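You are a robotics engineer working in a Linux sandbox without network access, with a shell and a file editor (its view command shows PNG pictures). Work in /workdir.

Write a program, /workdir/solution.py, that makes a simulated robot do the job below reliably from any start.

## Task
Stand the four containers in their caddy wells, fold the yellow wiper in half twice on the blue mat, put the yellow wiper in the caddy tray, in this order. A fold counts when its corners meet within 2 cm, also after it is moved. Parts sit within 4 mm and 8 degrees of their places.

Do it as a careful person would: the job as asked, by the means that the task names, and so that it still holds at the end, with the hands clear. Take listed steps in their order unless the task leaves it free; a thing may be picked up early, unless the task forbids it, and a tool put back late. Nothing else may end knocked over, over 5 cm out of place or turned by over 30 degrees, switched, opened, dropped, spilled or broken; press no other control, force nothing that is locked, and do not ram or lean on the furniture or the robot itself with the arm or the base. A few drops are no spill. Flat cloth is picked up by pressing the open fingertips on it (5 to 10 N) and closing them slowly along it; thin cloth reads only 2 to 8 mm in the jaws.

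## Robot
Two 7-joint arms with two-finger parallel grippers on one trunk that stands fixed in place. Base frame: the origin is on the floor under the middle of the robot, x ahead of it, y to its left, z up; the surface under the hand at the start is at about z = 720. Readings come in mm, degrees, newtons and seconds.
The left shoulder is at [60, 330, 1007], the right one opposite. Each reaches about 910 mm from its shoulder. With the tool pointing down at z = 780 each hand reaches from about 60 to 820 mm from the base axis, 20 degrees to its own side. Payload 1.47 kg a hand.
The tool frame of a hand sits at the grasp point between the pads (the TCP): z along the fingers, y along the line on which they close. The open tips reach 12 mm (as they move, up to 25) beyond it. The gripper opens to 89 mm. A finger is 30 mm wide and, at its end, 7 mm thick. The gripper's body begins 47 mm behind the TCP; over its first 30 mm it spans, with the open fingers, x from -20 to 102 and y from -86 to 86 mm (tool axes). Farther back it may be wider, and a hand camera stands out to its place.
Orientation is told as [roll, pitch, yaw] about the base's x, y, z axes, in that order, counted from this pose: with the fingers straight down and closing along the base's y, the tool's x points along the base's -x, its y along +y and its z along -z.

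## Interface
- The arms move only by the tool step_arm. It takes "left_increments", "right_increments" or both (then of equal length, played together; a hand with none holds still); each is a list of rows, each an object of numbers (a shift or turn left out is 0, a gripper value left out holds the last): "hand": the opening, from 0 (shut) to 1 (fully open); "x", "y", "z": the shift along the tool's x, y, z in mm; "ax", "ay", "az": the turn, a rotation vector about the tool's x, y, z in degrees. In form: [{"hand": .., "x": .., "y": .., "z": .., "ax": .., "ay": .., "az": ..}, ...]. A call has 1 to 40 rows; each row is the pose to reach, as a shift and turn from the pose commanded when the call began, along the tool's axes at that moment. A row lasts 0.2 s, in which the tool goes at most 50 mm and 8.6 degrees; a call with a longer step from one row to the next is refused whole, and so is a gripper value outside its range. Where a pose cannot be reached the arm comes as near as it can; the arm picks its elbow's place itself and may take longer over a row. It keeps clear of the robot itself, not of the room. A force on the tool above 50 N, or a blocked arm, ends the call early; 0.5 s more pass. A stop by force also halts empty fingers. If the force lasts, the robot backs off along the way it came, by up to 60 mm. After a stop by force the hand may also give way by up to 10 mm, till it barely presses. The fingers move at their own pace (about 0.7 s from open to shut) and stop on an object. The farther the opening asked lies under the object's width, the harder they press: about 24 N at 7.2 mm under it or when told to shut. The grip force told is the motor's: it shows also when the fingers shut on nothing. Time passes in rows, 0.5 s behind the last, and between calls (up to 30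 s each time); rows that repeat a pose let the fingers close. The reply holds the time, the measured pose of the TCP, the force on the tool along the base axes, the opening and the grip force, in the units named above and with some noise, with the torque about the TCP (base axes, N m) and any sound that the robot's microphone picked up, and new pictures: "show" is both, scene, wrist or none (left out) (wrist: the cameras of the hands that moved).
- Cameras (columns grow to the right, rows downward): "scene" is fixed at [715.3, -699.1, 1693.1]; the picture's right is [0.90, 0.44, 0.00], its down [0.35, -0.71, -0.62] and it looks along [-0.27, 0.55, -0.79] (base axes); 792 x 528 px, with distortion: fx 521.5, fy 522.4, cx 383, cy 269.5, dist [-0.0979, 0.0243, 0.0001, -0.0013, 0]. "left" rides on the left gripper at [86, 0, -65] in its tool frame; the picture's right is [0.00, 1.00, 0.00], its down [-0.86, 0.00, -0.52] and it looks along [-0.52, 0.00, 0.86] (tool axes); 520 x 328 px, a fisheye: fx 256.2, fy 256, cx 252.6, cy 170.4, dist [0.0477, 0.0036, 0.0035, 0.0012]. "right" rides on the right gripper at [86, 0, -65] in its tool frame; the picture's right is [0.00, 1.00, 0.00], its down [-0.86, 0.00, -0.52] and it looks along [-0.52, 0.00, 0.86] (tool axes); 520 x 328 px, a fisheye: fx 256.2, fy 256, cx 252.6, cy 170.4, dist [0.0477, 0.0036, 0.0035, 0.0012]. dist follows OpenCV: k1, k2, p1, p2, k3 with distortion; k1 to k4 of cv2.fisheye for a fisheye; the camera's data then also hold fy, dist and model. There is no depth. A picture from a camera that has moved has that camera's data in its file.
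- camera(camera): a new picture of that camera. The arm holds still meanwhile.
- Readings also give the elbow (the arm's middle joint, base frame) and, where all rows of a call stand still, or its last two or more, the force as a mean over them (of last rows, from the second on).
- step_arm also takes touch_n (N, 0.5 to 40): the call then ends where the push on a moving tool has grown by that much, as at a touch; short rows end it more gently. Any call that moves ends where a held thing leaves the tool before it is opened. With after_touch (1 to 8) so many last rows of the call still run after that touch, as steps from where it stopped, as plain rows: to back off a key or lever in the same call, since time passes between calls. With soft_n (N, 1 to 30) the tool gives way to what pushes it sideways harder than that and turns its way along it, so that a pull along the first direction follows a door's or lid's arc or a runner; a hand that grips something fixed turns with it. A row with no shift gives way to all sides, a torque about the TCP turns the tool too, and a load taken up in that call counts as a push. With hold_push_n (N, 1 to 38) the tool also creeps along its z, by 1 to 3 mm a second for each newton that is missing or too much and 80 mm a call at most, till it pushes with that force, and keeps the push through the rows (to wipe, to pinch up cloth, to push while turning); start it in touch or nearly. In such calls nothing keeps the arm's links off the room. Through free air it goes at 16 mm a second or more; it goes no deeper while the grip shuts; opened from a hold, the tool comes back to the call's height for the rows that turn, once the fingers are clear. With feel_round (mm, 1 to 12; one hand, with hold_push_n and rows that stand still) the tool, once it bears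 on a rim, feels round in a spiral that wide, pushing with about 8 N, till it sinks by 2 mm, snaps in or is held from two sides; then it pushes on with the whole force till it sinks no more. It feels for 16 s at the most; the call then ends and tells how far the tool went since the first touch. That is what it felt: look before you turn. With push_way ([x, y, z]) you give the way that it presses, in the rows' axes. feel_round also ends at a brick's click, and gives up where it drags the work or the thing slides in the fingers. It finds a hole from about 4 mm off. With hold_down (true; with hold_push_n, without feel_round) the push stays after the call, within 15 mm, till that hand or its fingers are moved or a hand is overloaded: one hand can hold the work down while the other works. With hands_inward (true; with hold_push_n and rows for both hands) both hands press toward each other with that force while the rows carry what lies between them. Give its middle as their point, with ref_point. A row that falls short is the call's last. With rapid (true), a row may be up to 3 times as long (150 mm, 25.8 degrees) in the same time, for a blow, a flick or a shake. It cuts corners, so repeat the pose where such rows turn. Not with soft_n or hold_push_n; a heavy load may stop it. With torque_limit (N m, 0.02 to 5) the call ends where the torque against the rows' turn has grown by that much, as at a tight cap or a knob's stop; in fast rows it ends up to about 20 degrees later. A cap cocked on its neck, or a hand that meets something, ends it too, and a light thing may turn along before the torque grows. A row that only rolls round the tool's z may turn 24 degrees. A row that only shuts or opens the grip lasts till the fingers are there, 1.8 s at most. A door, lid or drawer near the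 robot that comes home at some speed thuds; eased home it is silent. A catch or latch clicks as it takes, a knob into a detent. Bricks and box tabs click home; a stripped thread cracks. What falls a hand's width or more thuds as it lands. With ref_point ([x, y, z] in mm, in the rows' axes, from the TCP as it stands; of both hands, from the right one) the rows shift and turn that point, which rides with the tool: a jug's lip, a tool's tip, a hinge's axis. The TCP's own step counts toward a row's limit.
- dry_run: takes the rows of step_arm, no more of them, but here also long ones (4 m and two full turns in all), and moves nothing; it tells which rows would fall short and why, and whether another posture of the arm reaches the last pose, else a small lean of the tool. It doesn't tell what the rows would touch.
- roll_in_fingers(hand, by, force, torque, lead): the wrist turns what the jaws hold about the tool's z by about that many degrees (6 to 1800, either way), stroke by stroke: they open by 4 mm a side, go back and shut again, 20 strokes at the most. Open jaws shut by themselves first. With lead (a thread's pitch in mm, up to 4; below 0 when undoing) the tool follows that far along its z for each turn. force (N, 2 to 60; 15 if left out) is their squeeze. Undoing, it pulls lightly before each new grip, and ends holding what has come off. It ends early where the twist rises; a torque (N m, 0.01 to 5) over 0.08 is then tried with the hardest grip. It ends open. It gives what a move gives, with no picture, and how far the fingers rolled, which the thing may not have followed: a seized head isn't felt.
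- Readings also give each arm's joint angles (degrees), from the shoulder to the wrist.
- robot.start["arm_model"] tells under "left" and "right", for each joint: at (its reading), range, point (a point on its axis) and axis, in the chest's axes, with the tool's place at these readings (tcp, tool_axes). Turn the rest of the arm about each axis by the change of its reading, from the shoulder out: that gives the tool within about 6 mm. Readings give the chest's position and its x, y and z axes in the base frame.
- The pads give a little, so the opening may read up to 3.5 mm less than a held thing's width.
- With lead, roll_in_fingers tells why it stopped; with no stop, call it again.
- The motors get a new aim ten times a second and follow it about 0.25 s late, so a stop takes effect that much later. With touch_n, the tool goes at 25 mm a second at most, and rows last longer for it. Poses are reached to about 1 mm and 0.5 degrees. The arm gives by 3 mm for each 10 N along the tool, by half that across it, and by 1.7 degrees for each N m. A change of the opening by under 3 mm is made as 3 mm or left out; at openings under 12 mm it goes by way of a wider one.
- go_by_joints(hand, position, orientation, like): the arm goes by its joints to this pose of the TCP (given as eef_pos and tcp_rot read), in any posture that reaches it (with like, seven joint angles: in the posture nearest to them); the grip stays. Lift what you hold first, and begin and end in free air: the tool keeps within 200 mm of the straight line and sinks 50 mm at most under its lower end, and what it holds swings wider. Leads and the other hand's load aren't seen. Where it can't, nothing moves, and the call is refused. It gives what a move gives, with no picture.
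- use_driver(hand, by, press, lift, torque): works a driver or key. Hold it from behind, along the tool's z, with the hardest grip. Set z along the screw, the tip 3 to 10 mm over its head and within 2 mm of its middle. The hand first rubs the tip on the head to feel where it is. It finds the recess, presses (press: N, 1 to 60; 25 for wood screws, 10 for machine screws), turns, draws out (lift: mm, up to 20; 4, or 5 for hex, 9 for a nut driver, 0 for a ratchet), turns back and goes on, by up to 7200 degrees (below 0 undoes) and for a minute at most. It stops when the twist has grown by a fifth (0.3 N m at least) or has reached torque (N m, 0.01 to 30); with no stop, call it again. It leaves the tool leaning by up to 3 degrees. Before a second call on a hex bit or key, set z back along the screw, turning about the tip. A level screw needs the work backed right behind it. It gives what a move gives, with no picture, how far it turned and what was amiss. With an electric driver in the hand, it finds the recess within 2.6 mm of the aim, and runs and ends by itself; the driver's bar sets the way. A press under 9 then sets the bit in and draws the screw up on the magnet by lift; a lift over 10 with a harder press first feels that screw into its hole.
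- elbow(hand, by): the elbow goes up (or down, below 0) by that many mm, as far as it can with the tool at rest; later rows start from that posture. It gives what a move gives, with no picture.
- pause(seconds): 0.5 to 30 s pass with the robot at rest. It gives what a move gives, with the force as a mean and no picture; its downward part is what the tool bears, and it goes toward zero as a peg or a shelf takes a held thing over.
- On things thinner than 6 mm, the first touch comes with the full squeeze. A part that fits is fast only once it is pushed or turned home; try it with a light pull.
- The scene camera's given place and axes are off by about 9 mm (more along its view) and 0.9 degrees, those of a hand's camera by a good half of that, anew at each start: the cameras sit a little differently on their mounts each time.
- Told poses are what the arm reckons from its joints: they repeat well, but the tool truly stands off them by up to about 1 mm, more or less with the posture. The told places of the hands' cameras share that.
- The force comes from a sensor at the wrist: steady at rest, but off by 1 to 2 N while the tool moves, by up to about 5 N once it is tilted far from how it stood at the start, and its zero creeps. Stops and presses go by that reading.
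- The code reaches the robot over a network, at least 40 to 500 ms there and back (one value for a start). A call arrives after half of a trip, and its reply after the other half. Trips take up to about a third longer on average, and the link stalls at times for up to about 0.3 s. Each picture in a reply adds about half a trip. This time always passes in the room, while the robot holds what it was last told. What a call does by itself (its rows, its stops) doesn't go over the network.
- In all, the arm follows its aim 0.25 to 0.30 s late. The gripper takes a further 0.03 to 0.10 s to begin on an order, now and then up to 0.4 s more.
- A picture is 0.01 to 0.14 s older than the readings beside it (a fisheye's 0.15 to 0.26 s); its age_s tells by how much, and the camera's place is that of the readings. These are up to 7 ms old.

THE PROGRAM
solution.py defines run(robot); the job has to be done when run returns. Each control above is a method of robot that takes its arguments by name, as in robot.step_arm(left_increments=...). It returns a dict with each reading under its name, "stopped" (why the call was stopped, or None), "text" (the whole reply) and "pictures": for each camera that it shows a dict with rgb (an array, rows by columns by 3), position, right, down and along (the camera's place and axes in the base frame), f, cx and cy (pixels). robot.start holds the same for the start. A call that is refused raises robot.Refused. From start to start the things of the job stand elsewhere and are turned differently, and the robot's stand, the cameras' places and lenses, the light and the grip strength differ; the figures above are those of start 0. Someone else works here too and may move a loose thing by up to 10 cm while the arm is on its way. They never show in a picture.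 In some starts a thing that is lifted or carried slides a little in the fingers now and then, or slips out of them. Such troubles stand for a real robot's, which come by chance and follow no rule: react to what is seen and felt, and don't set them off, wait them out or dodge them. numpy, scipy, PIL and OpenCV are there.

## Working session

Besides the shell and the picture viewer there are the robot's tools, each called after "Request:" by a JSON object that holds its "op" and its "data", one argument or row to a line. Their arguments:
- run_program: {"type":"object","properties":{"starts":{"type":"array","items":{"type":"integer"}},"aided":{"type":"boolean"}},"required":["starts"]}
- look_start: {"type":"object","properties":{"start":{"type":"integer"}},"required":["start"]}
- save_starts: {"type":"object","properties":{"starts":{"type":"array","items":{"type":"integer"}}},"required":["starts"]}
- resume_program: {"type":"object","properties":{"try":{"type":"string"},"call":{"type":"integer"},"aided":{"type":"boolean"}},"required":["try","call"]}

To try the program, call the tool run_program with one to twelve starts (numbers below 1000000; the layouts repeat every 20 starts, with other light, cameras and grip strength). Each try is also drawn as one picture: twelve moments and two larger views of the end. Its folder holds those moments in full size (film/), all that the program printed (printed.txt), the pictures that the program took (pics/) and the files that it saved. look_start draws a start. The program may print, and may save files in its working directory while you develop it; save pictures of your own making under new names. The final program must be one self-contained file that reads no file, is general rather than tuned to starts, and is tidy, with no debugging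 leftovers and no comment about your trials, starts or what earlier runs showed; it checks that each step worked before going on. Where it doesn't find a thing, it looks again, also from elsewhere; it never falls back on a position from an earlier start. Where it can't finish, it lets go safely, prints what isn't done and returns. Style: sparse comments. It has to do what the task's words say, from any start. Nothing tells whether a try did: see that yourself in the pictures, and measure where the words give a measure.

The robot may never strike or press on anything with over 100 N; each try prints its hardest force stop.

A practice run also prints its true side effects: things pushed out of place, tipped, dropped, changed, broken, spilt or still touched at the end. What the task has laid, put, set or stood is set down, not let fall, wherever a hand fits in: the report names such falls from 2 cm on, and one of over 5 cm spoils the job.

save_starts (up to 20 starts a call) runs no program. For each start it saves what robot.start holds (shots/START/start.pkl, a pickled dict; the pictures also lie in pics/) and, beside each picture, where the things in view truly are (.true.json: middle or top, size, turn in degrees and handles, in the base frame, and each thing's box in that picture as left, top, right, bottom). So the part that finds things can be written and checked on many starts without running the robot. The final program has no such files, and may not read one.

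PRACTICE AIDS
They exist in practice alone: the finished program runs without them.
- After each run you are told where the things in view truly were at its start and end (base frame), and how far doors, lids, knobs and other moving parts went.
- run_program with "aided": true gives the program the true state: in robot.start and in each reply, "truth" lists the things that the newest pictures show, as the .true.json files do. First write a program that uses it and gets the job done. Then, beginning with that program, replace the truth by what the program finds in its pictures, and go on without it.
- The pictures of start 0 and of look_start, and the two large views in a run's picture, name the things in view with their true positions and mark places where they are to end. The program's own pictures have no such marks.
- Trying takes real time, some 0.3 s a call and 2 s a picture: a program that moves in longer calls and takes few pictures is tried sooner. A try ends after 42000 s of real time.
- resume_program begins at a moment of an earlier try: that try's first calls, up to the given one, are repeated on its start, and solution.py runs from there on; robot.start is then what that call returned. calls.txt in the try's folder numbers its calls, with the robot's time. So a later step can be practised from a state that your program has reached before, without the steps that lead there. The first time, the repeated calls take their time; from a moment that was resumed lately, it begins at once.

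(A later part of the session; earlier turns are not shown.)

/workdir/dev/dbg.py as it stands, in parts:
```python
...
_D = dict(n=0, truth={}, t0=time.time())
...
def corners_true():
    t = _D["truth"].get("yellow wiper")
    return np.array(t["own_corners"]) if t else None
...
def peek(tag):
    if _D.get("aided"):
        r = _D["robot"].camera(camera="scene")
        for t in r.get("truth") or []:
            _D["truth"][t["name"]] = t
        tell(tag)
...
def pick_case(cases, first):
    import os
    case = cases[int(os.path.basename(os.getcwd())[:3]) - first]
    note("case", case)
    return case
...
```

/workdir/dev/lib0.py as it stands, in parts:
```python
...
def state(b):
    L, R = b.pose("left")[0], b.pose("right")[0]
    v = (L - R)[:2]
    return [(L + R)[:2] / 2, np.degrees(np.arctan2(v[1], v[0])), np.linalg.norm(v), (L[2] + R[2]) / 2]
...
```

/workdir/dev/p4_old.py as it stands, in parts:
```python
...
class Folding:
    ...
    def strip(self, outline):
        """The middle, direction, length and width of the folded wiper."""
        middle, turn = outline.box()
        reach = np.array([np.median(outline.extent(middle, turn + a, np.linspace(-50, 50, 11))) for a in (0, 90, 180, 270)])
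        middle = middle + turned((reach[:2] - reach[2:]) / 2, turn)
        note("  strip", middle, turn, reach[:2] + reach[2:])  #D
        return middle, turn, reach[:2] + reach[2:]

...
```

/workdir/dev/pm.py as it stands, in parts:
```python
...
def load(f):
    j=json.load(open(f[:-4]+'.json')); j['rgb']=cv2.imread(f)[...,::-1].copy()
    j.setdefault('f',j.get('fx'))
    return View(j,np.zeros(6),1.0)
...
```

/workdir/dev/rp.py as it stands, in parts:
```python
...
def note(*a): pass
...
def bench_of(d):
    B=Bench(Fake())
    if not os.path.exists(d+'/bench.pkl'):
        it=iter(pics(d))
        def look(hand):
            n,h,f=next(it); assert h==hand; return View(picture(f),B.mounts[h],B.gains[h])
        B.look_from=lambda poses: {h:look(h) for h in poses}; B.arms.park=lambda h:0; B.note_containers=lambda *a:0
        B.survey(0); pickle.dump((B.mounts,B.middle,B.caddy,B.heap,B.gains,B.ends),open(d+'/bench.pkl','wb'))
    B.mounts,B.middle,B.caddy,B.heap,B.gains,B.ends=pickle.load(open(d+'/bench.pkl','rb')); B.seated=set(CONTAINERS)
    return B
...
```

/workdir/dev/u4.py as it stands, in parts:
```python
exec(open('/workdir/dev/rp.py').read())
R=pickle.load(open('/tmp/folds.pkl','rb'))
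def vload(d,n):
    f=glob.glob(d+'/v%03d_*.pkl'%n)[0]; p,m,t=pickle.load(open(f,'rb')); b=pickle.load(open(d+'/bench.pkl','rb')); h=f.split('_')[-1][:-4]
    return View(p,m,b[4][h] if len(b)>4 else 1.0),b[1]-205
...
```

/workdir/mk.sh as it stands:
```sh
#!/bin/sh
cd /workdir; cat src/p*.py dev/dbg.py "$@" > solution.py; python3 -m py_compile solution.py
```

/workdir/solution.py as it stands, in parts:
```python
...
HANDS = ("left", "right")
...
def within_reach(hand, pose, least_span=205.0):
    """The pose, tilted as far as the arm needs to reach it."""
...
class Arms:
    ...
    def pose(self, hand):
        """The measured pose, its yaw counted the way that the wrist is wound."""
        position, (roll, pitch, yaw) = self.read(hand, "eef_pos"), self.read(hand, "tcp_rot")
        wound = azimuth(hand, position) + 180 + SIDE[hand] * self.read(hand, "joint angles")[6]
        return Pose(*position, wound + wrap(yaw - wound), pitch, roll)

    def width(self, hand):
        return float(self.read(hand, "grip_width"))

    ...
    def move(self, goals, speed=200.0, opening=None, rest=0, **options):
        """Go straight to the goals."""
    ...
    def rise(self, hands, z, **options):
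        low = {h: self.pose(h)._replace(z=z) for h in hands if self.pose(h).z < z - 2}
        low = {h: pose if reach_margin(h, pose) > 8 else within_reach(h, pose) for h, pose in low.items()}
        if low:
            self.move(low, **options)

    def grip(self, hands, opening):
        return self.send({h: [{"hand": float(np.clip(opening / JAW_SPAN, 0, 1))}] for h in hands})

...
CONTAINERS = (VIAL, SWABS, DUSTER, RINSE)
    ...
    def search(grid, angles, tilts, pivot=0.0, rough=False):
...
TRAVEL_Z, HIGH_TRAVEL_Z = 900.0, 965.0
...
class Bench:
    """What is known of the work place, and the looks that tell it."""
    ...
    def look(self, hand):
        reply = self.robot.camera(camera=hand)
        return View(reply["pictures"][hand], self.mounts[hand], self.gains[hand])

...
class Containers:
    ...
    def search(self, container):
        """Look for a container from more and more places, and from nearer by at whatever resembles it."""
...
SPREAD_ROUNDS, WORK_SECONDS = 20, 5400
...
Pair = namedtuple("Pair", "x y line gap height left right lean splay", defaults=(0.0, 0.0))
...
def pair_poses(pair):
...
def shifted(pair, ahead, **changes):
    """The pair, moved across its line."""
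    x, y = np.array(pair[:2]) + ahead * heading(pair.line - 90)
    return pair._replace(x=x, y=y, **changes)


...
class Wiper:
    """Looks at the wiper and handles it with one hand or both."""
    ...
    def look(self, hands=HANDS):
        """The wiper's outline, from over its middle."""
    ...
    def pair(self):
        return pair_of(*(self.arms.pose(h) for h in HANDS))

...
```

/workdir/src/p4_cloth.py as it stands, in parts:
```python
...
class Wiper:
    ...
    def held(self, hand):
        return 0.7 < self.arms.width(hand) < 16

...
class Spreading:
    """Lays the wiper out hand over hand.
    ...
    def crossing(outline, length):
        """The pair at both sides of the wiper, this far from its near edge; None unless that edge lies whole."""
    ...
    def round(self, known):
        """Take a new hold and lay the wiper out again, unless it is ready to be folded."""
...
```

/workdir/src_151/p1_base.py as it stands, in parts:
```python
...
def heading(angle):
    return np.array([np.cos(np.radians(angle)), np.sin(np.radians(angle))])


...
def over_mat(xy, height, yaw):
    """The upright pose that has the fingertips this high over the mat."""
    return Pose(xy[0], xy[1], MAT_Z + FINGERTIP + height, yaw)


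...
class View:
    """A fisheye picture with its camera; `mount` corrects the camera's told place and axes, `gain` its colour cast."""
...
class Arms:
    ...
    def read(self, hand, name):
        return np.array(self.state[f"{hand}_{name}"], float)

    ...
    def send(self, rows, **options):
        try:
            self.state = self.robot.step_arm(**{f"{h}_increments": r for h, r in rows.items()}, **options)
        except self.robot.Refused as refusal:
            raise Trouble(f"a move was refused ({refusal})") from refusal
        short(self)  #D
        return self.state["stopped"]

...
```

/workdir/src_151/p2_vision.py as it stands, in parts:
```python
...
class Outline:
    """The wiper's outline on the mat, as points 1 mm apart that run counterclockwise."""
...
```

```bash
cd /workdir/runs; python3 - <<'E'
import glob,re
for f in sorted(glob.glob('1[34][0-9]_*/log.txt')):
    if not 131<=int(f[:3])<=146: continue
    L=[l.rstrip() for l in open(f) if 'elbow' not in l and 'rect' not in l]
    seen=False
    for i,l in enumerate(L):
        seen|=l.startswith('ROUND')
        if seen and l.startswith('TROUBLE') and ('left the tool' in l or 'wiper slipped' in l):
            pre=[x.strip()[:34] for x in L[i-4:i] if 'SHORT' not in x and not x.strip().startswith('T ')]
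            sh=[re.sub('the held.*measured one','',x.strip())[14:110] for x in L[i-2:i] if 'SHORT' in x]
            nx=[x.split()[3] for x in L[i+1:i+12] if x.strip().startswith('T v')][:1]
            print(f[:11],pre[-2:],sh,nx)
E
```

```text
137_start33 ['HOLD left [584.8 283.9] -247.95 0.', "press {'left': (4.4, 747.4)}"] ['in row 10 (left hand):  [[713, 314, 764, 61, 0, 0], [380, -479, 1020, 180, 0, 0]] t 409.10'] ['[[418,203,721],[654,138,721],[587,225,726],[535,191,725]]']
138_start29 ["press {'right': (8.7, 747.0)}", "press {'right': (0.9, 746.4)}"] ['in row 19 (right hand):  [[448, 275, 1031, 82, 0, 0], [420, 20, 1027, 217, 0, 0]] t 921.40'] ['[[468,196,721],[489,175,726],[504,117,728],[444,247,732]]']
138_start36 ["press {'left': (1.9, 746.4)}", "press {'left': (1.9, 746.7)}"] [] ['[[447,107,742],[384,49,739],[394,153,727],[352,93,723]]']
142_start45 ['stretch 253.10 3.75 0.05'] ['in row 5 (right hand):  [[376, 294, 1031, 180, 19, 0], [595, -9, 764, 258, 0, 0]] t 864.40'] ['[[362,58,721],[569,25,730],[589,295,729],[481,306,742]]']
142_start49 ['HOLD left [458.7 186.4] -160.16 1.', "press {'left': (2.0, 746.5)}"] ['in row 13 (left hand):  [[428, 252, 1064, 103, 0, 0], [380, -480, 1021, 180, 0, 0]] t 986.80'] ['[[417,264,725],[439,224,729],[520,247,727],[504,290,726]]']
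146_start56 ["press {'left': (1.9, 749.2)}", 'lifted 44.00 1.90'] ['in row 12 (left hand):  [[351, 134, 1121, 136, 0, 0], [380, -480, 1020, 180, 0, 0]] t 747.40'] ['[[287,146,721],[377,121,721],[264,135,721],[268,208,721]]']
146_start56 ["press {'left': (1.3, 748.1)}", 'lifted 94.00 1.30'] [] ['[[295,276,730],[426,254,723],[389,299,721],[394,334,721]]']
146_start58 ["press {'left': (1.5, 746.4)}", 'lifted 94.00 1.50'] ['in row 17 (left hand):  [[381, 179, 1066, 113, 0, 0], [381, -479, 1020, 180, 0, 0]] t 503.00'] ['[[356,150,721],[334,216,721],[415,273,721],[377,128,721]]']
146_start58 ["press {'left': (1.9, 748.9)}", 'lifted 44.00 1.90'] ['in row 11 (left hand):  [[352, 82, 1069, 135, 0, 0], [380, -480, 1020, 180, 0, 0]] t 937.40'] ['[[309,167,727],[308,123,721],[318,131,721],[289,190,726]]']
146_start60 ["press {'left': (1.7, 746.7)}", 'lifted 72.00 1.10'] ['in row 1 (left hand):  [[418, 246, 1055, 131, 13, 11], [418, 12, 1055, 270, 17, 0]] t 890.30'] ['[[406,89,734],[462,41,728],[495,89,737],[402,141,721]]']
146_start61 ["press {'left': (2.3, 746.2)}", 'lifted 18.00 2.30'] ['in row 11 (right hand):  [[389, 114, 969, 164, 5, 6], [485, -80, 968, 295, 8, 0]] t 417.20'] ['[[391,212,721],[418,62,762],[339,51,728],[524,168,722]]']
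146_start61 ["press {'left': (2.3, 747.1)}", 'lifted 44.00 2.30'] ['in row 16 (left hand):  [[374, 162, 1068, 118, 0, 0], [382, -480, 1022, 180, 0, 0]] t 774.90'] ['[[358,120,725],[304,191,732],[353,219,733],[362,79,721]]']
146_start62 ["press {'left': (2.0, 746.8)}", 'lifted 72.00 2.00'] ['in row 1 (left hand):  [[443, 198, 1055, 131, 12, 11], [442, -38, 1055, 270, 15, 0]] t 973.00'] ['[[520,-72,721],[399,34,733],[482,-42,721],[464,-20,721]]']
146_start62 ['lifted 18.00 2.00', 'stretch 357.57 1.50 0.40'] ['in row 11 (right hand):  [[674, 429, 901, 90, 0, 0], [633, -114, 764, 305, 0, 0]] t 1072.50'] ['[[654,482,612],[565,503,698],[573,509,699],[470,374,721]]']
146_start63 ['midline? 288.87 278.95 272.61 [501', "press {'left': (7.6, 746.9), 'righ"] ['in row 4 (left hand):  [[416, 306, 807, 260, 0, 0], [369, 42, 806, 260, 0, 0]] t 780.40'] ['[[644,279,721],[354,289,721],[403,23,730],[562,13,743]]']
146_start63 ["press {'left': (1.7, 746.0)}", 'lifted 94.00 1.70'] ['in row 7 (left hand):  [[591, 239, 764, 68, 0, 0], [378, -479, 1022, 180, 0, 0]] t 961.50'] ['[[434,36,722],[491,160,725],[472,14,725],[447,-48,734]]']
```

```bash
cd /workdir/runs; grep -n -B14 -A22 "t 1072.50" 146_start62/log.txt | cut -c1-260; grep -n -B10 -A10 "t 864.40" 142_start45/log.txt | cut -c1-220; ls 146_start62/film; awk '$2>1040 && $2<1090' 146_start62/calls.txt | tr '\n' ';'
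```

```text
261-  T hang [[481,318,792],[450,253,1052],[483,243,790],[398,99,728]] d [270,264,178,243,75,362] 0.19
262-ROUND 4 t 1027.20 {'left': np.float64(1.2281623147031349)}
263-  elbow left 145 84 [ 0.4  0.2 -0.3  0.1  0.1 -0.1  1.5]
264-  T v81 round [[471,142,724],[659,317,739],[518,139,725],[459,14,727]] d [257,228,138,129,47,363] 0.48
265-  BULK 87.13
266-  far 326.49 {'left': np.float64(1.2281623147031349)} 260
267-  HOLD right [458.8  15.3] -122.13 0.93 depth 18.00 true (3, [1.0, 127.0])
268-  elbow left 85 55 [ 0.  -0.2  0.  -0.1  0.   0.   1.4]
269-  elbow right 64 29 [ 0.1  0.  -0.2 -0.1  0.   0.   1.1]
270-  elbow right 87 22 [-0.1 -0.2  0.7 -0.1 -0.1  0.1  1.4]
271-  press {'right': (2.0, 746.4)}
272-  lifted 18.00 2.00
273-  stretch 357.57 1.50 0.40
274-  T hang [[443,93,839],[445,308,1038],[441,104,858],[442,-119,1038]] d [293,272,287,291,22,427] 0.20
275:  SHORT stopped in row 11 (right hand): the held thing left the tool; the commanded pose is now the measured one [[674, 429, 901, 90, 0, 0], [633, -114, 764, 305, 0, 0]] t 1072.50
276-TROUBLE a move ended early (stopped in row 11 (right hand): the held thing left the tool; the commanded pose is now the measured one) 1072.50
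277-  DUMP  stopped in row 11 (right hand): the held thing left the tool; the commanded pose is now the measured one ['stopped in row 11 (right hand): the held thing left the tool; the commanded pose is now the measured one']
278-     left [674.  429.2 900.6  89.9   0.   -0.3] [  -3.1   33.    -8.2   82.9    5.    64.3 -102.2] [ 262.   348.1 1225.1] 34.10
279-     right [ 633.3 -114.4  764.3  304.7   -0.3   -0.5] [-135.8  -46.7  150.3   89.9   27.2   51.1 -119.9] [ 254.2 -177.9 1175.1] 0.00
280-ROUND 5 t 1085.50 {}
281-  T v82 round [[654,482,612],[565,503,698],[573,509,699],[470,374,721]] d [126,10,171,240,122,162] 0.30
282-  T v83 round [[654,482,612],[565,503,698],[573,509,699],[470,374,721]] d [126,10,171,240,122,162] 0.30
283-  HOLD left [472.1 374.4] 179.66 1.37 depth 44.00 true (3, [2.0, 159.0])
284-  press {'left': (0.0, 745.7)}
285-  lifted 44.00 0.00
286-  press {'left': (2.4, 746.4)}
287-  lifted 49.00 2.40
288-  T hang [[461,118,802],[435,310,725],[443,156,779],[430,254,1033]] d [208,163,273,270,48,313] 0.18
289-ROUND 6 t 1142.00 {'left': np.float64(1.4707715477672463)}
290-  elbow left 93 70 [ 0.  -0.7 -0.5  0.   0.   0.   1. ]
291-  T v84 round [[674,77,728],[380,60,723],[609,89,728],[652,317,725]] d [295,231,232,241,66,374] 0.55
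292-  BULK 91.05
293-  far 336.24 {'left': np.float64(1.4707715477672463)} 260
294-  HOLD right [380.9  61.7] -139.89 1.34 depth 18.00 true (1, [2.0, 230.0])
295-  elbow left 70 70 [-0.1  0.1  0.   0.   0.   0.   1.2]
296-  elbow left 70 70 [ 0.1 -0.1  0.1  0.   0.   0.   0.9]
297-  elbow right -82 -61 [0.  0.2 0.1 0.  0.  0.  1.1]
203-ROUND 12 t 820.00 {'left': np.float64(1.4169870998597298)}
204-  elbow right 95 25 [-0.1  0.   0.8  0.   0.   0.   1.4]
205-  T v66 round [[455,47,721],[360,180,722],[589,319,747],[630,127,745]] d [163,269,196,194,304,276] 0.56
206-  BULK 110.39
207-  far 245.25 {'left': np.float64(1.4169870998597298)} 215.86
208-  HOLD right [362.8 178.1] 172.80 1.25 depth 26.00 true (1, [3.0, 160.0])
209-  press {'right': (2.0, 745.8)}
210-  stretch 253.10 3.75 0.05
211-  T hang [[406,-20,787],[390,-60,1029],[418,234,1044],[464,200,911]] d [246,296,145,259,362,295] 0.17
212-  T v67 hand_over [[366,57,721],[574,37,738],[582,307,723],[481,306,742]] d [210,271,103,275,330,285] 0.62
213:  SHORT stopped in row 5 (right hand): the held thing left the tool; the commanded pose is now the measured one [[376, 294, 1031, 180, 19, 0], [595, -9, 764, 258, 0, 0]] t 864.40
214-TROUBLE a move ended early (stopped in row 5 (right hand): the held thing left the tool; the commanded pose is now the measured one) 864.40
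215-  DUMP  stopped in row 5 (right hand): the held thing left the tool; the commanded pose is now the measured one ['stopped in row 5 (right hand): the held thing left the tool; the commanded pose is now the measured on
216-     left [ 376.5  294.2 1031.2  179.7   19.    -0.1] [ -5.6 -49.4  10.5 151.2   8.3  58.8  -0.8] [-127.   302.1 1236.8] 88.70
217-     right [595.4  -8.7 763.7 257.6   0.1   0.4] [ 17.7  45.3  17.   87.9 -16.2  48.9 -37.1] [ 287.  -242.1 1177.9] 0.00
218-ROUND 13 t 872.70 {}
219-  T v68 round [[362,58,721],[569,25,730],[589,295,729],[481,306,742]] d [210,271,109,276,328,295] 0.67
220-  HOLD left [362.9  59.4] -147.38 1.35 depth 44.00 true (0, [2.0, 209.0])
221-  press {'left': (2.7, 746.2)}
222-  T hang [[409,248,1048],[328,172,824],[495,157,721],[472,162,819]] d [250,197,101,253,350,144] 0.11
223-ROUND 14 t 915.20 {'left': np.float64(1.4546192182643793)}
00_0s.png
01_69s.png
02_118s.png
03_237s.png
04_338s.png
05_526s.png
06_618s.png
07_751s.png
08_894s.png
09_1126s.png
10_1260s.png
11_1363s.png
561 1040.5 s step_arm;562 1044.2 s step_arm;563 1045.6 s step_arm;564 1049.6 s step_arm;565 1050.4 s step_arm;566 1051.2 s step_arm;567 1052.1 s step_arm;568 1052.9 s step_arm;569 1053.7 s step_arm;570 1054.5 s step_arm;571 1055.3 s step_arm;572 1055.4 s camera;573 1064.1 s step_arm;574 1065.1 s step_arm;575 1066.7 s step_arm;576 1067.7 s step_arm;577 1069.1 s step_arm;578 1072.5 s step_arm;579 1073.9 s step_arm;580 1075.3 s step_arm;581 1077.0 s step_arm;582 1081.6 s step_arm;583 1085.5 s go_by_joints;584 1087.9 s step_arm;585 1087.9 s camera;
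```

```bash
cd /workdir; grep -H "^FLAT" runs/14[26]_*/log.txt | sed 's/runs.//; s/.log.txt:FLAT//' | tr '\n' ';'; echo; cat > dev/u5.py <<'E'
exec(open('/workdir/dev/rp.py').read())
R=pickle.load(open('/tmp/folds.pkl','rb'))
def vload(d,n):
    f=glob.glob(d+'/v%03d_*.pkl'%n)[0]; p,m,t=pickle.load(open(f,'rb')); b=pickle.load(open(d+'/bench.pkl','rb')); h=f.split('_')[-1][:-4]
    return View(p,m,b[4][h] if len(b)>4 else 1.0),b[1]-205
X=[];Y=[]
for r in R:
    if max(map(float,r['w'][0].split(',')))>3.8 or abs(r['S'][0]-r['S'][1]).max()>30: continue
    o=r['o']; F=r['flat'][o][:,:2]
    v,near=vload(r['d'],r['vf']); O=Outline(v,F.mean(0),near)
    cs=[Spreading.crossing(O,l) for l in (1,12,40,80,110,148,205)]
    if not cs[0]: continue
    base=cs[5].line
    sh=[(np.array(c[:2])-cs[1][:2])@heading(base) for c in cs]
    S=r['S']
    g=O.shade-cv2.GaussianBlur(O.shade,(0,0),14); g=cv2.GaussianBlur(g,(0,0),3); gx,gy=np.gradient(g); m=(O.depth>30)&(np.arange(len(g))[:,None]+O.origin[0]<O.middle[0]+50)
    an=2*(gx*gy)[m].mean()/((gx**2+gy**2)[m].mean())
    X.append([1,sh[2],sh[3],sh[4],sh[5],sh[6],an,base-90,o[0]%2,np.tanh(sh[5]/1.5),np.tanh(sh[3]/1)]); Y.append(np.r_[S[0]-S[1],S[3]-S[2]])
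X=np.array(X);Y=np.array(Y); k=(Y[:,0]+Y[:,2])/2
N='1 s40 s80 s110 s148 s205 an line mode t148 t80'.split()
np.set_printoptions(precision=2)
print(len(k),k.mean(),k.std())
for f in ['s80','s110','s148','s205','an','line','mode','t148','t80','s80 an','s148 an','s148 line','s80 line','s80 mode','s80 an line']:
    A=X[:,[0]+[N.index(n) for n in f.split()]]; c=np.linalg.lstsq(A,k,rcond=None)[0]; print(f,c,(k-A@c).std().round(2))
for m in (0,1): print(m,np.median(Y[X[:,8]==m],0),Y[X[:,8]==m].std(0))
E
python3 dev/u5.py
```

```text
142_start41 311.50;142_start41 1093.80;142_start41 1300.70;142_start42 1068.60;142_start43 1096.70;142_start44 386.80;142_start45 1161.40;142_start46 529.90;142_start46 1067.90;142_start47 678.60;142_start47 1224.50;142_start48 535.20;142_start49 429.70;142_start51 462.60;142_start51 794.00;146_start56 633.60;146_start56 998.80;146_start57 529.60;146_start57 847.20;146_start57 1197.90;146_start58 347.40;146_start58 806.80;146_start59 346.90;146_start59 616.40;146_start59 922.80;146_start60 691.80;146_start60 1037.10;146_start61 654.30;146_start61 992.40;146_start62 738.10;146_start62 1276.80;146_start63 428.70;
53 3.1888447234294817 4.112297156357403
s80 [ 3.46 -2.1 ] 2.29
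s110 [ 3.28 -1.68] 2.16
s148 [ 3.27 -1.28] 2.37
s205 [ 3.09 -0.79] 2.47
an [ 2.33 13.09] 3.0
line [3.41 0.58] 3.43
mode [ 6.68 -6.85] 2.28
t148 [ 3.07 -4.04] 2.7
t80 [ 3.32 -4.14] 2.53
s80 an [ 3.09 -1.69  4.78] 2.15
s148 an [ 2.93 -1.02  4.93] 2.23
s148 line [ 3.3  -1.21  0.08] 2.36
s80 line [ 3.51 -1.87  0.2 ] 2.19
s80 mode [ 5.36 -1.2  -3.96] 1.87
s80 an line [ 3.16 -1.51  4.48  0.18] 2.07
0 [ 4.89 -1.07  6.98  3.56] [3.3  3.55 3.89 4.14]
1 [-2.37 -0.76  1.85  0.76] [1.85 1.71 1.97 1.82]
```

```bash
cd /workdir/runs; python3 - <<'E'
import glob,re
prev=None
for r in range(60,147):
    F=sorted(glob.glob('%03d_*/solution.py'%r))
    if not F: continue
    s=open(F[0]).read()
    L=[l.strip()[:150] for l in s.split('\n') if re.search(r'Pair\(\*\(?middle.*(turn|axis)|^(CASES|VARIANTS|SPREAD_ROUNDS.*VARIANTS)|pick_case\(\[',l)]
    if L!=prev: print(r,len(F),L)
    prev=L
E
```

```text
60 1 ['take = shifted(Pair(*middle, turn, gap, TOUCH_Z, 180, 0), ahead)', 'CASES = [dict(path=P), dict(path=P, opening=78.), dict(path=P, opening=88., gap=130)]']
63 1 ['take = shifted(Pair(*middle, turn, gap, TOUCH_Z, 180, 360), ahead)', 'CASES = [dict(path=P), dict(path=P, opening=78.), dict(path=P, opening=88., gap=130)]']
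64 1 ['take = shifted(Pair(*middle, turn, gap, TOUCH_Z, 180, 360), ahead)', 'CASES = [dict(kind="centre")]']
65 1 ['take = shifted(Pair(*middle, turn, gap, TOUCH_Z, 180, 360), ahead)', 'CASES = [dict(d=38, spine="pinch"), dict(d=26, spine="scoop"), dict(d=20, spine="scoop")]']
67 1 ['take = shifted(Pair(*middle, turn, gap, TOUCH_Z, 180, 360), ahead)', 'CASES = [[(10, 56, 0), (20, 76, 0)], [(15, 44, -4), (5, 46, 0)]]']
69 1 ['take = shifted(Pair(*middle, turn, gap, TOUCH_Z, 180, 360), ahead)', 'CASES = [dict(kind="over", th=45, lean=20), dict(kind="z")]']
71 1 ['take = shifted(Pair(*middle, turn, gap, TOUCH_Z, 180, 360), ahead)', 'CASES = [dict(kind="z", s=6, adv=11), dict(kind="z", s=11, adv=11), dict(kind="z", s=6, adv=18)]']
74 1 ['take = shifted(Pair(*middle, turn, gap, TOUCH_Z, 180, 360), ahead)', 'CASES = [dict(h=100, inset=22, o=70, z=749.5), dict(h=100, inset=40, o=80, z=752)]']
76 1 ['take = shifted(Pair(*middle, turn, gap, TOUCH_Z, 180, 360), ahead)', 'CASES = [dict(h=72, inset=20, o=54, z=749.5), dict(h=82, inset=28, o=54, z=758), dict(h=60, inset=22, o=50, z=749)]']
79 1 ['take = shifted(Pair(*middle, turn, gap, TOUCH_Z, 180, 360), ahead)', 'CASES = [dict(h=48, inset=18, o=34, z=749.5), dict(h=55, inset=18, o=26, z=749.5)]']
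81 1 ['take = shifted(Pair(*middle, turn, gap, TOUCH_Z, 180, 360), ahead)', 'CASES = [dict(h=50, inset=18, o=34, z=748.6, kw={}), dict(h=50, inset=18, o=30, z=749.5, kw=dict(hold_push_n=2))]']
83 1 ['CASES = [(dict(path=P2), {}), (dict(path=P, way=1, line=70, push=0, clamp=34.), dict(depth=38.)), (dict(path=P, slack=-5), dict(depth=24.))]']
86 1 ['CASES = [dict(s=5), dict(s=5), dict(s=14), dict(s=14)]']
88 1 ['CASES = [dict(s=5), dict(s=12), dict(s=12)]']
89 1 ['CASES = [dict(s=5, goals=(40, 20), crease=205), dict(s=5, goals=(40, 20), crease=-20), dict(s=5, goals=(40, 20), crease=205)]']
92 1 ['CASES = [dict(inset=36, pitch=18, splay=8, clamp=38.), dict(inset=30, pitch=22, tent=42, splay=6, clamp=44., opening=60.), dict(inset=30, pitch=15, te']
96 1 []
97 1 ['CASES = [dict(kind="brake", n=2), dict(kind="hang")]']
99 1 ['take = Pair(*(middle - 1.5 * heading(turn + 90)), turn + 90, size[1] - 37, 5, 180, 0)']
115 12 ['take = Pair(*(middle - 1.5 * heading(turn + 90)), turn + 90, size[1] - 37, 8, 180, 0)']
117 1 ['take = Pair(*(middle - 1.5 * heading(turn + 90)), turn + 90, size[1] - 37, 8, 180, 0)', 'CASES = [dict(ridge=1, o=44, part=44, push=5), dict(ridge=0, o=52, part=30, push=5), dict(ridge=0, o=44, part=0, push=5),', 'take = Pair(*(middle - 1.5 * heading(turn + 90)), turn + 90, size[1] - 37, 8, 180, 0)']
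123 12 ['take = Pair(*middle, turn + 90, 114, 8, 180, 0, splay=1)']
124 1 ['take = Pair(*middle, turn + 90, 114, 8, 180, 0, splay=1)', 'CASES = [dict(o=52), dict(o=76), dict(o=64, side=-15), dict(o=44)]', 'take = Pair(*(middle + k.get("side", 0) * heading(turn + 90)), turn + 90, 0, 8, 180, 0)']
125 1 ['take = Pair(*middle, turn + 90, 114, 8, 180, 0, splay=1)', 'CASES = [dict(o=52), dict(o=76), dict(o=42), dict(o=64)]', 'take = Pair(*(middle + k.get("side", 0) * heading(turn + 90)), turn + 90, 0, 8, 180, 0)']
127 12 ['take = Pair(*middle, turn + 90, 0, 1, 0, 180)', 'SPREAD_ROUNDS, FOLD_TRIES, FOLDS_WANTED, TIME_CAP, VARIANTS = 20, 6, 3, 740, [76, 84]']
128 1 ['take = Pair(*middle, turn + 90, 0, 1, 0, 180)', 'CASES = [dict(two=1, os=(76, 64, 76, 64), probe=1), dict(two=0, os=(64, 76, 64, 84))]', 'take = Pair(*(middle - 4 * k["two"] * heading(turn + 90)), turn + 90, 114 * k["two"], 3, 180 * k["two"], 0, splay=k["two"])']
130 1 ['return Pair(*middle, turn + 90, 0, 1, 0, 180)', 'CASES = [dict(os=(84, 66, 76), push=14, iron=1), dict(os=(66, 76, 84), push=14, iron=1), dict(os=(80, 70, 60), push=7, iron=1, spread=1)]']
131 1 ['return Pair(*middle, turn + 90, 0, 1, 0, 180)', 'CASES = [dict(os=(66, 76, 80), push=7, iron=1), dict(os=(72, 66, 76), push=4, iron=1), dict(os=(80, 70, 60), push=7, iron=1, spread=1)]']
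133 1 ['return Pair(*middle, turn + 90, 0, 1, 0, 180)', 'CASES = [dict(o=76, push=7), dict(o=70, push=5), dict(o=62, push=7), dict(o=80, push=4)]', 'take = Pair(*(middle + k.get("off", -2) * heading(turn + 90)), turn + 90, k.get("gap", 114), 3, 180, 0, splay=k.get("splay", 1))']
137 12 ['return Pair(*(middle - 2 * heading(turn + 90)), turn + 90, 114, 3, 180, 0, splay=1)', 'SPREAD_ROUNDS, FOLD_TRIES, FOLDS_WANTED, TIME_CAP, VARIANTS = 24, 14, 4, 1080, [4.5, 7]']
138 12 ['return Pair(*(middle - 2 * heading(turn + 90)), turn + 90, 114, 3, 180, 0, splay=1)', 'SPREAD_ROUNDS, FOLD_TRIES, FOLDS_WANTED, TIME_CAP, VARIANTS = 24, 14, 3, 1400, [4.5, 7]']
142 12 ['return Pair(*(middle - 2 * heading(turn + 90)), turn + 90, 114, 3, 180, 0, splay=1)', 'SPREAD_ROUNDS, FOLD_TRIES, FOLDS_WANTED, TIME_CAP, VARIANTS = 24, 14, 3, 1350, [5.5, 7]']
143 1 ['return Pair(*(middle - 2 * heading(turn + 90)), turn + 90, 114, 3, 180, 0, splay=1)']
146 12 ['return Pair(*(middle - 2 * heading(turn + 90)), turn + 90, 114, 3, 180, 0, splay=1)', 'SPREAD_ROUNDS, FOLD_TRIES, FOLDS_WANTED, TIME_CAP, VARIANTS = 24, 14, 3, 1350, [6]']
```

```bash
cd /workdir/runs; python3 - <<'E'
import glob,re
prev=None
for r in range(20,147):
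    F=sorted(glob.glob('%03d_*/solution.py'%r))
    if not F: continue
    s=open(F[0]).read()
    L=sorted({l.strip()[:130] for l in s.split('\n') if re.search(r'ramp = ',l)})
    if L!=prev: print(r,len(F),[l for l in L if l not in (prev or [])])
    prev=L
E
tail -42 133_*/solution.py | cut -c1-190; grep -v "elbow\|rect" 133_*/log.txt 134_*/log.txt 135_*/log.txt 136_*/log.txt | grep "case\|press\|LOCAL\|PACKET" | cut -c1-190 | head -50
```

```text
20 1 []
22 6 ['ramp = [opening] * 4 + list(np.arange(opening - 9, 13, -9)) + [0.0]']
28 1 ['ramp = list(np.arange(opening - 9, 13, -9)) + [0.0]']
30 1 []
35 1 ['ramp = [opening] * 5 + list(np.arange(opening - step, 13, -step)) + [0.0]']
43 1 []
54 1 ['ramp = [opening] * 4 + list(np.arange(opening - step, 13, -step)) + [0.0]']
58 1 []
83 1 ['ramp = [clamp] * 3 + list(np.arange(clamp - 6, 13, -6)) + [0.0]']
99 1 ['ramp = np.r_[[start] * 4, np.arange(start - 7, max(end, 10) + 3, -7), end]']
115 12 ['ramp = np.r_[[start] * 4, np.arange(start - 7, 13, -7), 0]']
130 1 ['ramp = np.r_[np.arange(14, opening, 7), opening + 5, opening + 5] / JAW_SPAN']
    return None if C is None else ((C[:, :2] - tip) @ heading(turn)).round().tolist()
def spans(tag, turn, centre=None, look=True):
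    if not _D.get("aided"): return
    if look and tag != "strip":
        for t in _D["robot"].camera(camera="scene").get("truth") or []: _D["truth"][t["name"]] = t
    C = corners_true(); L = turned(C[:, :2] - (C[:, :2].mean(0) if centre is None else centre), -turn)
    note("  LOCAL", tag, str(np.c_[L, C[:, 2] - 720].round().astype(int).tolist()).replace(" ", ""))
def variant():
    _D["folds"] = _D.get("folds", 0) + 1
    v = VARIANTS[(_D["folds"] + my_start()) % len(VARIANTS)]
    note("VARIANT", v)
    return v
def go_on():
    note("PASSED", _D["folds"])
    return _D["folds"] >= FOLDS_WANTED
class TimeUp(Exception): pass
def time_up(t):
    if t > TIME_CAP: raise TimeUp()
FOLDS_WANTED, TIME_CAP, VARIANTS = 1, 1e9, [76]
CASES = [dict(o=76, push=7), dict(o=70, push=5), dict(o=62, push=7), dict(o=80, push=4)]
FIRST = 133
def run(robot):
    k = pick_case(CASES, FIRST)
    b = load_bench(robot, BENCH % my_start())
    wiper = Wiper(b); arms = b.arms
    peek("start"); wiper.spot = corners_true()[:, :2].mean(0)
    try:
        mid = Folding(wiper).strip_middle(); middle, turn = np.array(mid[:2]), mid.line - 90
        take = Pair(*(middle + k.get("off", -2) * heading(turn + 90)), turn + 90, k.get("gap", 114), 3, 180, 0, splay=k.get("splay", 1))
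        wiper.pinch(pair_poses(take), k["o"], k["push"])
        b.look("left"); b.look("right"); spans("pinched", turn, middle, False)
        hang = take._replace(height=150, splay=k.get("splay", 4))
        high, low, _ = wiper.over_the_edge(hang._replace(y=wiper.lane + 40), 55)
        laid = [shifted(low, ahead, height=13, lean=-30) for ahead in (130, 260)]
        wiper.sweep([take, hang, high, low, shifted(low, 70), *laid], 80)
        wiper.spot = np.array(shifted(laid[-1], -50)[:2])
        wiper.release(HANDS)
        p = Packet(wiper); p.is_square()
    except Exception:
        import traceback; note("CRASH", traceback.format_exc()[-900:])
    note("wall", time.time() - _D["t0"], time.ctime(), arms.state["t"])
BENCH = "/workdir/runs/116_start%d/bench.pkl"
133_start14/log.txt:case {'o': 76, 'push': 7}
133_start14/log.txt:  LOCAL strip flaw 2.3 [[149,0,1],[-148,1,1],[-148,1,3],[147,-1,8]]
133_start14/log.txt:  press {'left': (4.8, 747.5), 'right': (3.8, 746.2)}
133_start14/log.txt:  LOCAL pinched [[121,70,2],[-114,72,1],[-115,73,3],[118,70,8]]
133_start14/log.txt:  PACKET size [148.5 149. ] stagger 8.50 heel 13.64 diagonal 134.53 true ([[-3, 3, 3, -3], [1, 0, -2, 1], [4, 5, 10, 1]], 11)
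134_start14/log.txt:case {'o': 70, 'push': 5}
134_start14/log.txt:  LOCAL strip flaw 3.2 [[149,0,1],[-148,1,1],[-148,1,3],[147,-1,8]]
134_start14/log.txt:  press {'left': (10.9, 748.0), 'right': (6.7, 746.3)}
134_start14/log.txt:  LOCAL pinched [[121,73,2],[-117,76,1],[-117,77,3],[119,72,8]]
134_start14/log.txt:  PACKET size [150. 151.] stagger 11.00 heel 20.81 diagonal 130.45 true ([[-4, 4, 5, -5], [10, -1, -5, -3], [1, 1, 10, 1]], 20)
135_start14/log.txt:case {'o': 62, 'push': 7}
135_start14/log.txt:  LOCAL strip flaw 2.8 [[149,0,1],[-148,1,1],[-148,1,3],[147,-1,8]]
135_start14/log.txt:  press {'left': (3.8, 747.5), 'right': (3.8, 746.0)}
135_start14/log.txt:  LOCAL pinched [[122,72,2],[-116,74,1],[-116,74,3],[120,72,8]]
135_start14/log.txt:  PACKET size [153.5 148.5] stagger 6.50 heel 10.36 diagonal 135.07 true ([[-1, 1, 2, -3], [11, 7, -8, -10], [4, 5, 8, 1]], 21)
136_start14/log.txt:case {'o': 80, 'push': 4}
136_start14/log.txt:  LOCAL strip flaw 2.8 [[149,0,1],[-148,1,1],[-148,1,3],[147,-1,8]]
136_start14/log.txt:  press {'left': (6.7, 747.7), 'right': (5.8, 746.2)}
136_start14/log.txt:  LOCAL pinched [[120,71,2],[-115,73,1],[-115,73,3],[118,70,8]]
136_start14/log.txt:  PACKET size [149.5 146.5] stagger 5.50 heel 4.65 diagonal 135.14 true ([[1, 1, 1, -2], [0, 3, -2, -1], [6, 6, 7, 1]], 6)
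```

```bash
cd /workdir; cat > dev/e1.py <<'E'
def run(robot):
    b = Bench(robot)
    b.mounts, b.middle, b.caddy, b.heap, *more = pickle.load(open("/workdir/runs/146_start62/bench.pkl", "rb"))
    if more: b.gains, b.ends = more
    b.seated = set(CONTAINERS); _D["robot"], _D["aided"] = robot, True
    wiper = Wiper(b); arms = b.arms
    def say(tag):
        note(tag, "t", arms.state["t"], *[(h, np.array(arms.pose(h)), arms.width(h), arms.read(h, "force")) for h in HANDS])
    try:
        gap = 350.57
        end = Pair(min(wiper.near_edge + 325, 655), wiper.lane + 55 + gap / 2, 90, gap, 20, 0, wiper.pair().right)
        note(np.array(end), np.array(wiper.pair())); say("start")
        arms.grip(["left"], 11 + arms.width("left")); say("opened")
        clear = pair_poses(shifted(end, 24, gap=end.gap + 48, height=12))["left"]
        arms.move({"left": within_reach("left", clear)}, speed=40); say("brushed")
        arms.grip(["left"], 34); say("34")
        b.look("left"); b.look("right"); peek("before rise")
        arms.rise(["left"], TRAVEL_Z); say("risen")
        b.look("left"); b.look("right"); peek("risen")
        arms.state = robot.pause(seconds=0.5); say("rest")
        arms.grip(["left"], 89); say("wide")
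        b.look("left"); peek("wide")
    except Exception:
        import traceback; note("CRASH", traceback.format_exc()[-900:])
    note("wall", time.time() - _D["t0"], time.ctime(), arms.state["t"])
E
./mk.sh dev/e1.py; diff <(sed -n '/def put_down/,/def draw_aside/p' runs/146_start62/solution.py) <(sed -n '/def put_down/,/def draw_aside/p' solution.py); sed -n '/    def lay(/,/def put_down/p' runs/146_start62/solution.py | head -8
```

```text
    def lay(self, hang, anchor):
        """Draw the hanging wiper over the bench's edge onto the mat."""
        wiper = self.wiper
        right = wiper.lane + (55 if anchor == "right" else max(140 - hang.gap, -85))
        start = hang._replace(y=right + hang.gap / 2, splay=splay_for(hang.gap))
        end = start._replace(x=min(wiper.near_edge + 325, 725 - np.clip(hang.gap - 280, 0, 70)), height=20)
        if "right" not in self.holding:
            start, end = start._replace(y=start.y - 270), end._replace(y=end.y - 40)
```

Request:
{"op": "resume_program", "data": {
  "try": "146_start62",
  "call": 573,
  "aided": true
}}

```text
start 62: the program ran to its end; ended at 1073 s after 14 calls; force stops 0; side effects: wk wiper is still touched; picture: runs/152_start62/film.png
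truly, at the start (base frame, mm): rinse bottle middle [534.0, 233.0, 790.0], turned 167.0 degrees; swab canister middle [510.0, 351.0, 773.0], turned 172.0 degrees; duster can middle [476.0, 4.0, 782.0], turned 101.0 degrees; lens fluid vial middle [697.0, 252.0, 764.0], turned -51.0 degrees; yellow wiper middle [505.0, -146.0, 736.0], its own corners [[585.0, -83.0, 721.0], [602.0, -179.0, 734.0], [393.0, -183.0, 721.0], [498.0, -63.0, 721.0]], 31% lying open; blue mat top [530.0, -130.0, 720.0], turned -90.0 degrees; caddy tray top [470.0, -440.0, 724.0], turned -90.0 degrees; wipe-down caddy middle [506.0, -440.0, 737.0], turned -90.0 degrees; laser line leaflet middle [841.0, -150.0, 853.0], turned 90.0 degrees
truly, at the end (base frame, mm): rinse bottle middle [609.0, -358.0, 794.0], turned 168.0 degrees; swab canister middle [610.0, -536.0, 777.0], turned 172.0 degrees; duster can middle [610.0, -478.0, 786.0], turned 101.0 degrees; lens fluid vial middle [610.0, -420.0, 768.0], turned 128.0 degrees; yellow wiper middle [633.0, 267.0, 782.0], its own corners [[556.0, 303.0, 725.0], [641.0, 471.0, 875.0], [566.0, 301.0, 727.0], [649.0, 38.0, 747.0]], 22% lying open; laser line leaflet middle [841.0, -150.0, 853.0], turned 90.0 degrees; beam shield middle [970.0, 155.0, 775.0], turned 180.0 degrees; beam shield middle [1020.0, 155.0, 775.0], turned 180.0 degrees; laser tube middle [1018.0, 251.0, 745.0], turned -90.0 degrees; filter slide middle [1070.0, 155.0, 749.0], turned 180.0 degrees
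```

```bash
cd /workdir; cat runs/152_start62/log.txt | cut -c1-260; ls runs/152_start62/pics | grep png; python3 - <<'E'
import cv2,glob,numpy as np
F=[f for f in sorted(glob.glob('/workdir/runs/152_start62/pics/*.png')) if '000_' not in f]
H=[cv2.imread(f) for f in F if 'scene' not in f]; S=[cv2.resize(cv2.imread(f),(520,328)) for f in F if 'scene' in f]
ims=(H+S+[H[0]*0]*3)[:9]
cv2.imwrite('/workdir/dev/m.png',np.vstack([np.hstack(ims[i:i+3]) for i in (0,3,6)]))
E
```

```text
[649.9 230.3  90.  350.6  20.    0.  179.8   0.    0. ] [649.7 230.8  89.6 350.8  20.2   0.4 179.8   0.    0. ]
start t 1064.10 ('left', array([651. , 406.1, 764.9,  90. ,  -0.2,   0.1]), 2.0, array([-0.3, -0.8,  0.1])) ('right', array([648.4,  55.4, 763.5, 269.4,   0. ,   0. ]), 1.5, array([-0.2,  1.3, -0.8]))
opened t 1065.10 ('left', array([651.1, 406.3, 765.2,  90. ,  -0.2,   0.1]), 12.8, array([-0.3, -0.7,  0.4])) ('right', array([649.1,  55.6, 763.9, 269.4,   0. ,   0. ]), 1.5, array([-0.4,  1. , -0.1]))
brushed t 1066.70 ('left', array([674.4, 429.3, 755.5,  89.9,   0.2,  -0.2]), 13.2, array([ 0.1, -1.6,  0.5])) ('right', array([649.1,  56.1, 764.2, 269.4,   0.1,   0. ]), 1.5, array([-0.5,  1.8, -0.2]))
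34 t 1067.70 ('left', array([674.3, 429. , 755.6,  89.9,   0.3,  -0.2]), 34.1, array([ 0. , -1.6,  0.2])) ('right', array([649.1,  55.8, 764. , 269.4,   0.1,   0. ]), 1.5, array([-0.4,  1.8, -0.2]))
  T before rise [[476,254,725],[658,468,728],[488,256,728],[649,36,746]] d [281,272,273,279,13,432] 0.46
risen t 1069.50 ('left', array([673.3, 426.9, 899.2,  89.9,   0.4,  -0.2]), 34.1, array([ 0. , -3.2, -1.6])) ('right', array([649.1,  57.3, 765. , 269.5,   0.3,   0.1]), 1.5, array([-0.5,  3.5,  0.6]))
  T risen [[557,304,725],[669,471,863],[568,301,727],[649,38,747]] d [244,240,276,282,12,449] 0.25
rest t 1070.90 ('left', array([673.8, 427. , 900.1,  89.9,   0.5,  -0.2]), 34.1, array([-0.1, -3.3, -1.4])) ('right', array([649.1,  57.3, 765. , 269.5,   0.3,   0.1]), 1.5, array([-0.5,  3.6,  0.8]))
wide t 1072.50 ('left', array([674. , 426.6, 900.3,  90.1,   0.1,  -0.5]), 88.4, array([ 0.1, -4.2, -1.3])) ('right', array([648.7,  57.9, 765.3, 269.6,   0.4,   0.1]), 1.5, array([-0.7,  4. ,  0.8]))
  T wide [[556,303,725],[641,471,875],[566,301,727],[649,38,747]] d [241,238,277,282,10,452] 0.22
wall 2739.82 Tue Jan  5 06:05:08 2027 1072.50
637_left.png
638_right.png
639_scene.png
641_left.png
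642_right.png
643_scene.png
646_left.png
647_scene.png
```

View /workdir/dev/m.png

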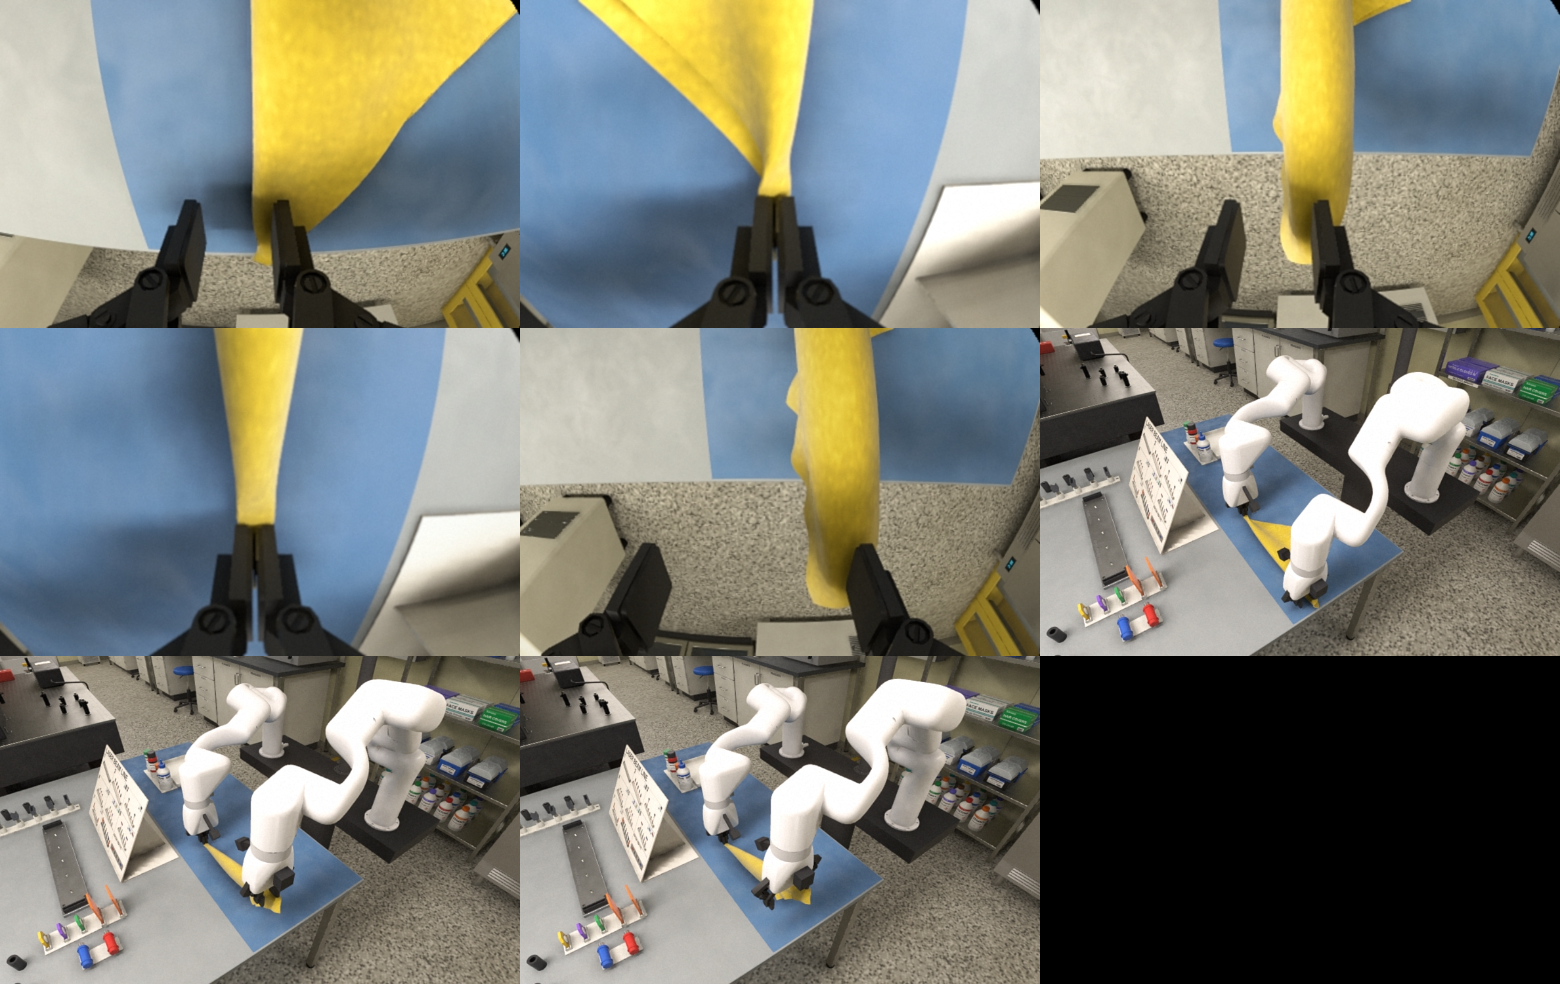

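```bash
cd /workdir; cat > dev/e1.py <<'E'
CASES = [("slack", "unpinch", "rub", "twist"), ("twist", "rub", "unpinch"), ("rub", "unpinch"), ("unpinch",)]
def run(robot):
    case = pick_case(CASES, 153)
    b = Bench(robot)
    b.mounts, b.middle, b.caddy, b.heap, *more = pickle.load(open("/workdir/runs/146_start62/bench.pkl", "rb"))
    if more: b.gains, b.ends = more
    b.seated = set(CONTAINERS); _D["robot"], _D["aided"] = robot, True
    wiper = Wiper(b); arms = b.arms
    def say(tag):
        note(tag, "t", arms.state["t"], *[(h, np.array(arms.pose(h))[:4], arms.width(h), arms.read(h, "force")) for h in HANDS])
    try:
        gap = 350.57
        end = Pair(min(wiper.near_edge + 325, 655), wiper.lane + 55 + gap / 2, 90, gap, 20, 0, wiper.pair().right)
        arms.grip(["left"], 11 + arms.width("left"))
        clear = pair_poses(shifted(end, 24, gap=end.gap + 48, height=12))["left"]
        arms.move({"left": within_reach("left", clear)}, speed=40); say("brushed")
        arms.grip(["left"], 34)
        arms.rise(["left"], TRAVEL_Z); say("risen")
        spot = np.array([620, 300.])
        for way in case:
            if way == "slack":
                arms.move({"left": over_mat(spot, 156, 90)}, speed=120); peek("slack high")
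            arms.move({"left": over_mat(spot, 8, 90)}, speed=120)
            if way == "unpinch":
                arms.send({"left": [{"hand": w / 89} for w in (34, 34, 34, 34, 41, 48, 55, 62, 62)]}, hold_push_n=7)
            if way == "rub":
                arms.send({"left": [{"x": float(x)} for x in (0, 0, 0, 0, 8, 16, 24, 32)]}, hold_push_n=7)
            if way == "twist":
                arms.move({"left": over_mat(spot + [0, 105], 8, 270)}, speed=120); say("twisted")
                arms.move({"left": over_mat(spot + [0, 130], 100, 270)}, speed=60); say("pulled")
                arms.move({"left": over_mat(spot, 100, 270)}, speed=120)
            say(way)
            arms.rise(["left"], TRAVEL_Z); peek(way)
            if corners_true()[1, 2] < 760: break
        b.look("left")
    except Exception:
        import traceback; note("CRASH", traceback.format_exc()[-900:])
    note("wall", time.time() - _D["t0"], time.ctime(), arms.state["t"])
E
./mk.sh dev/e1.py
```

```text
(no output)
```

Request:
{"op": "resume_program", "data": {
  "try": "146_start62",
  "call": 573,
  "aided": true
}}

```text
start 62: the program ran to its end; ended at 1075 s after 10 calls; force stops 0; side effects: wk wiper is still touched; picture: runs/153_start62/film.png
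truly, at the start (base frame, mm): rinse bottle middle [534.0, 233.0, 790.0], turned 167.0 degrees; swab canister middle [510.0, 351.0, 773.0], turned 172.0 degrees; duster can middle [476.0, 4.0, 782.0], turned 101.0 degrees; lens fluid vial middle [697.0, 252.0, 764.0], turned -51.0 degrees; yellow wiper middle [505.0, -146.0, 736.0], its own corners [[585.0, -83.0, 721.0], [602.0, -179.0, 734.0], [393.0, -183.0, 721.0], [498.0, -63.0, 721.0]], 31% lying open; blue mat top [530.0, -130.0, 720.0], turned -90.0 degrees; caddy tray top [470.0, -440.0, 724.0], turned -90.0 degrees; wipe-down caddy middle [506.0, -440.0, 737.0], turned -90.0 degrees; laser line leaflet middle [841.0, -150.0, 853.0], turned 90.0 degrees
truly, at the end (base frame, mm): rinse bottle middle [609.0, -358.0, 794.0], turned 168.0 degrees; swab canister middle [610.0, -536.0, 777.0], turned 172.0 degrees; duster can middle [610.0, -478.0, 786.0], turned 101.0 degrees; lens fluid vial middle [610.0, -420.0, 768.0], turned 128.0 degrees; yellow wiper middle [640.0, 240.0, 730.0], its own corners [[561.0, 295.0, 725.0], [646.0, 409.0, 721.0], [574.0, 291.0, 726.0], [649.0, 36.0, 746.0]], 34% lying open; laser line leaflet middle [841.0, -150.0, 853.0], turned 90.0 degrees; beam shield middle [970.0, 155.0, 775.0], turned 180.0 degrees; beam shield middle [1020.0, 155.0, 775.0], turned 180.0 degrees; laser tube middle [1018.0, 251.0, 745.0], turned -90.0 degrees; filter slide middle [1070.0, 155.0, 749.0], turned 180.0 degrees
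```

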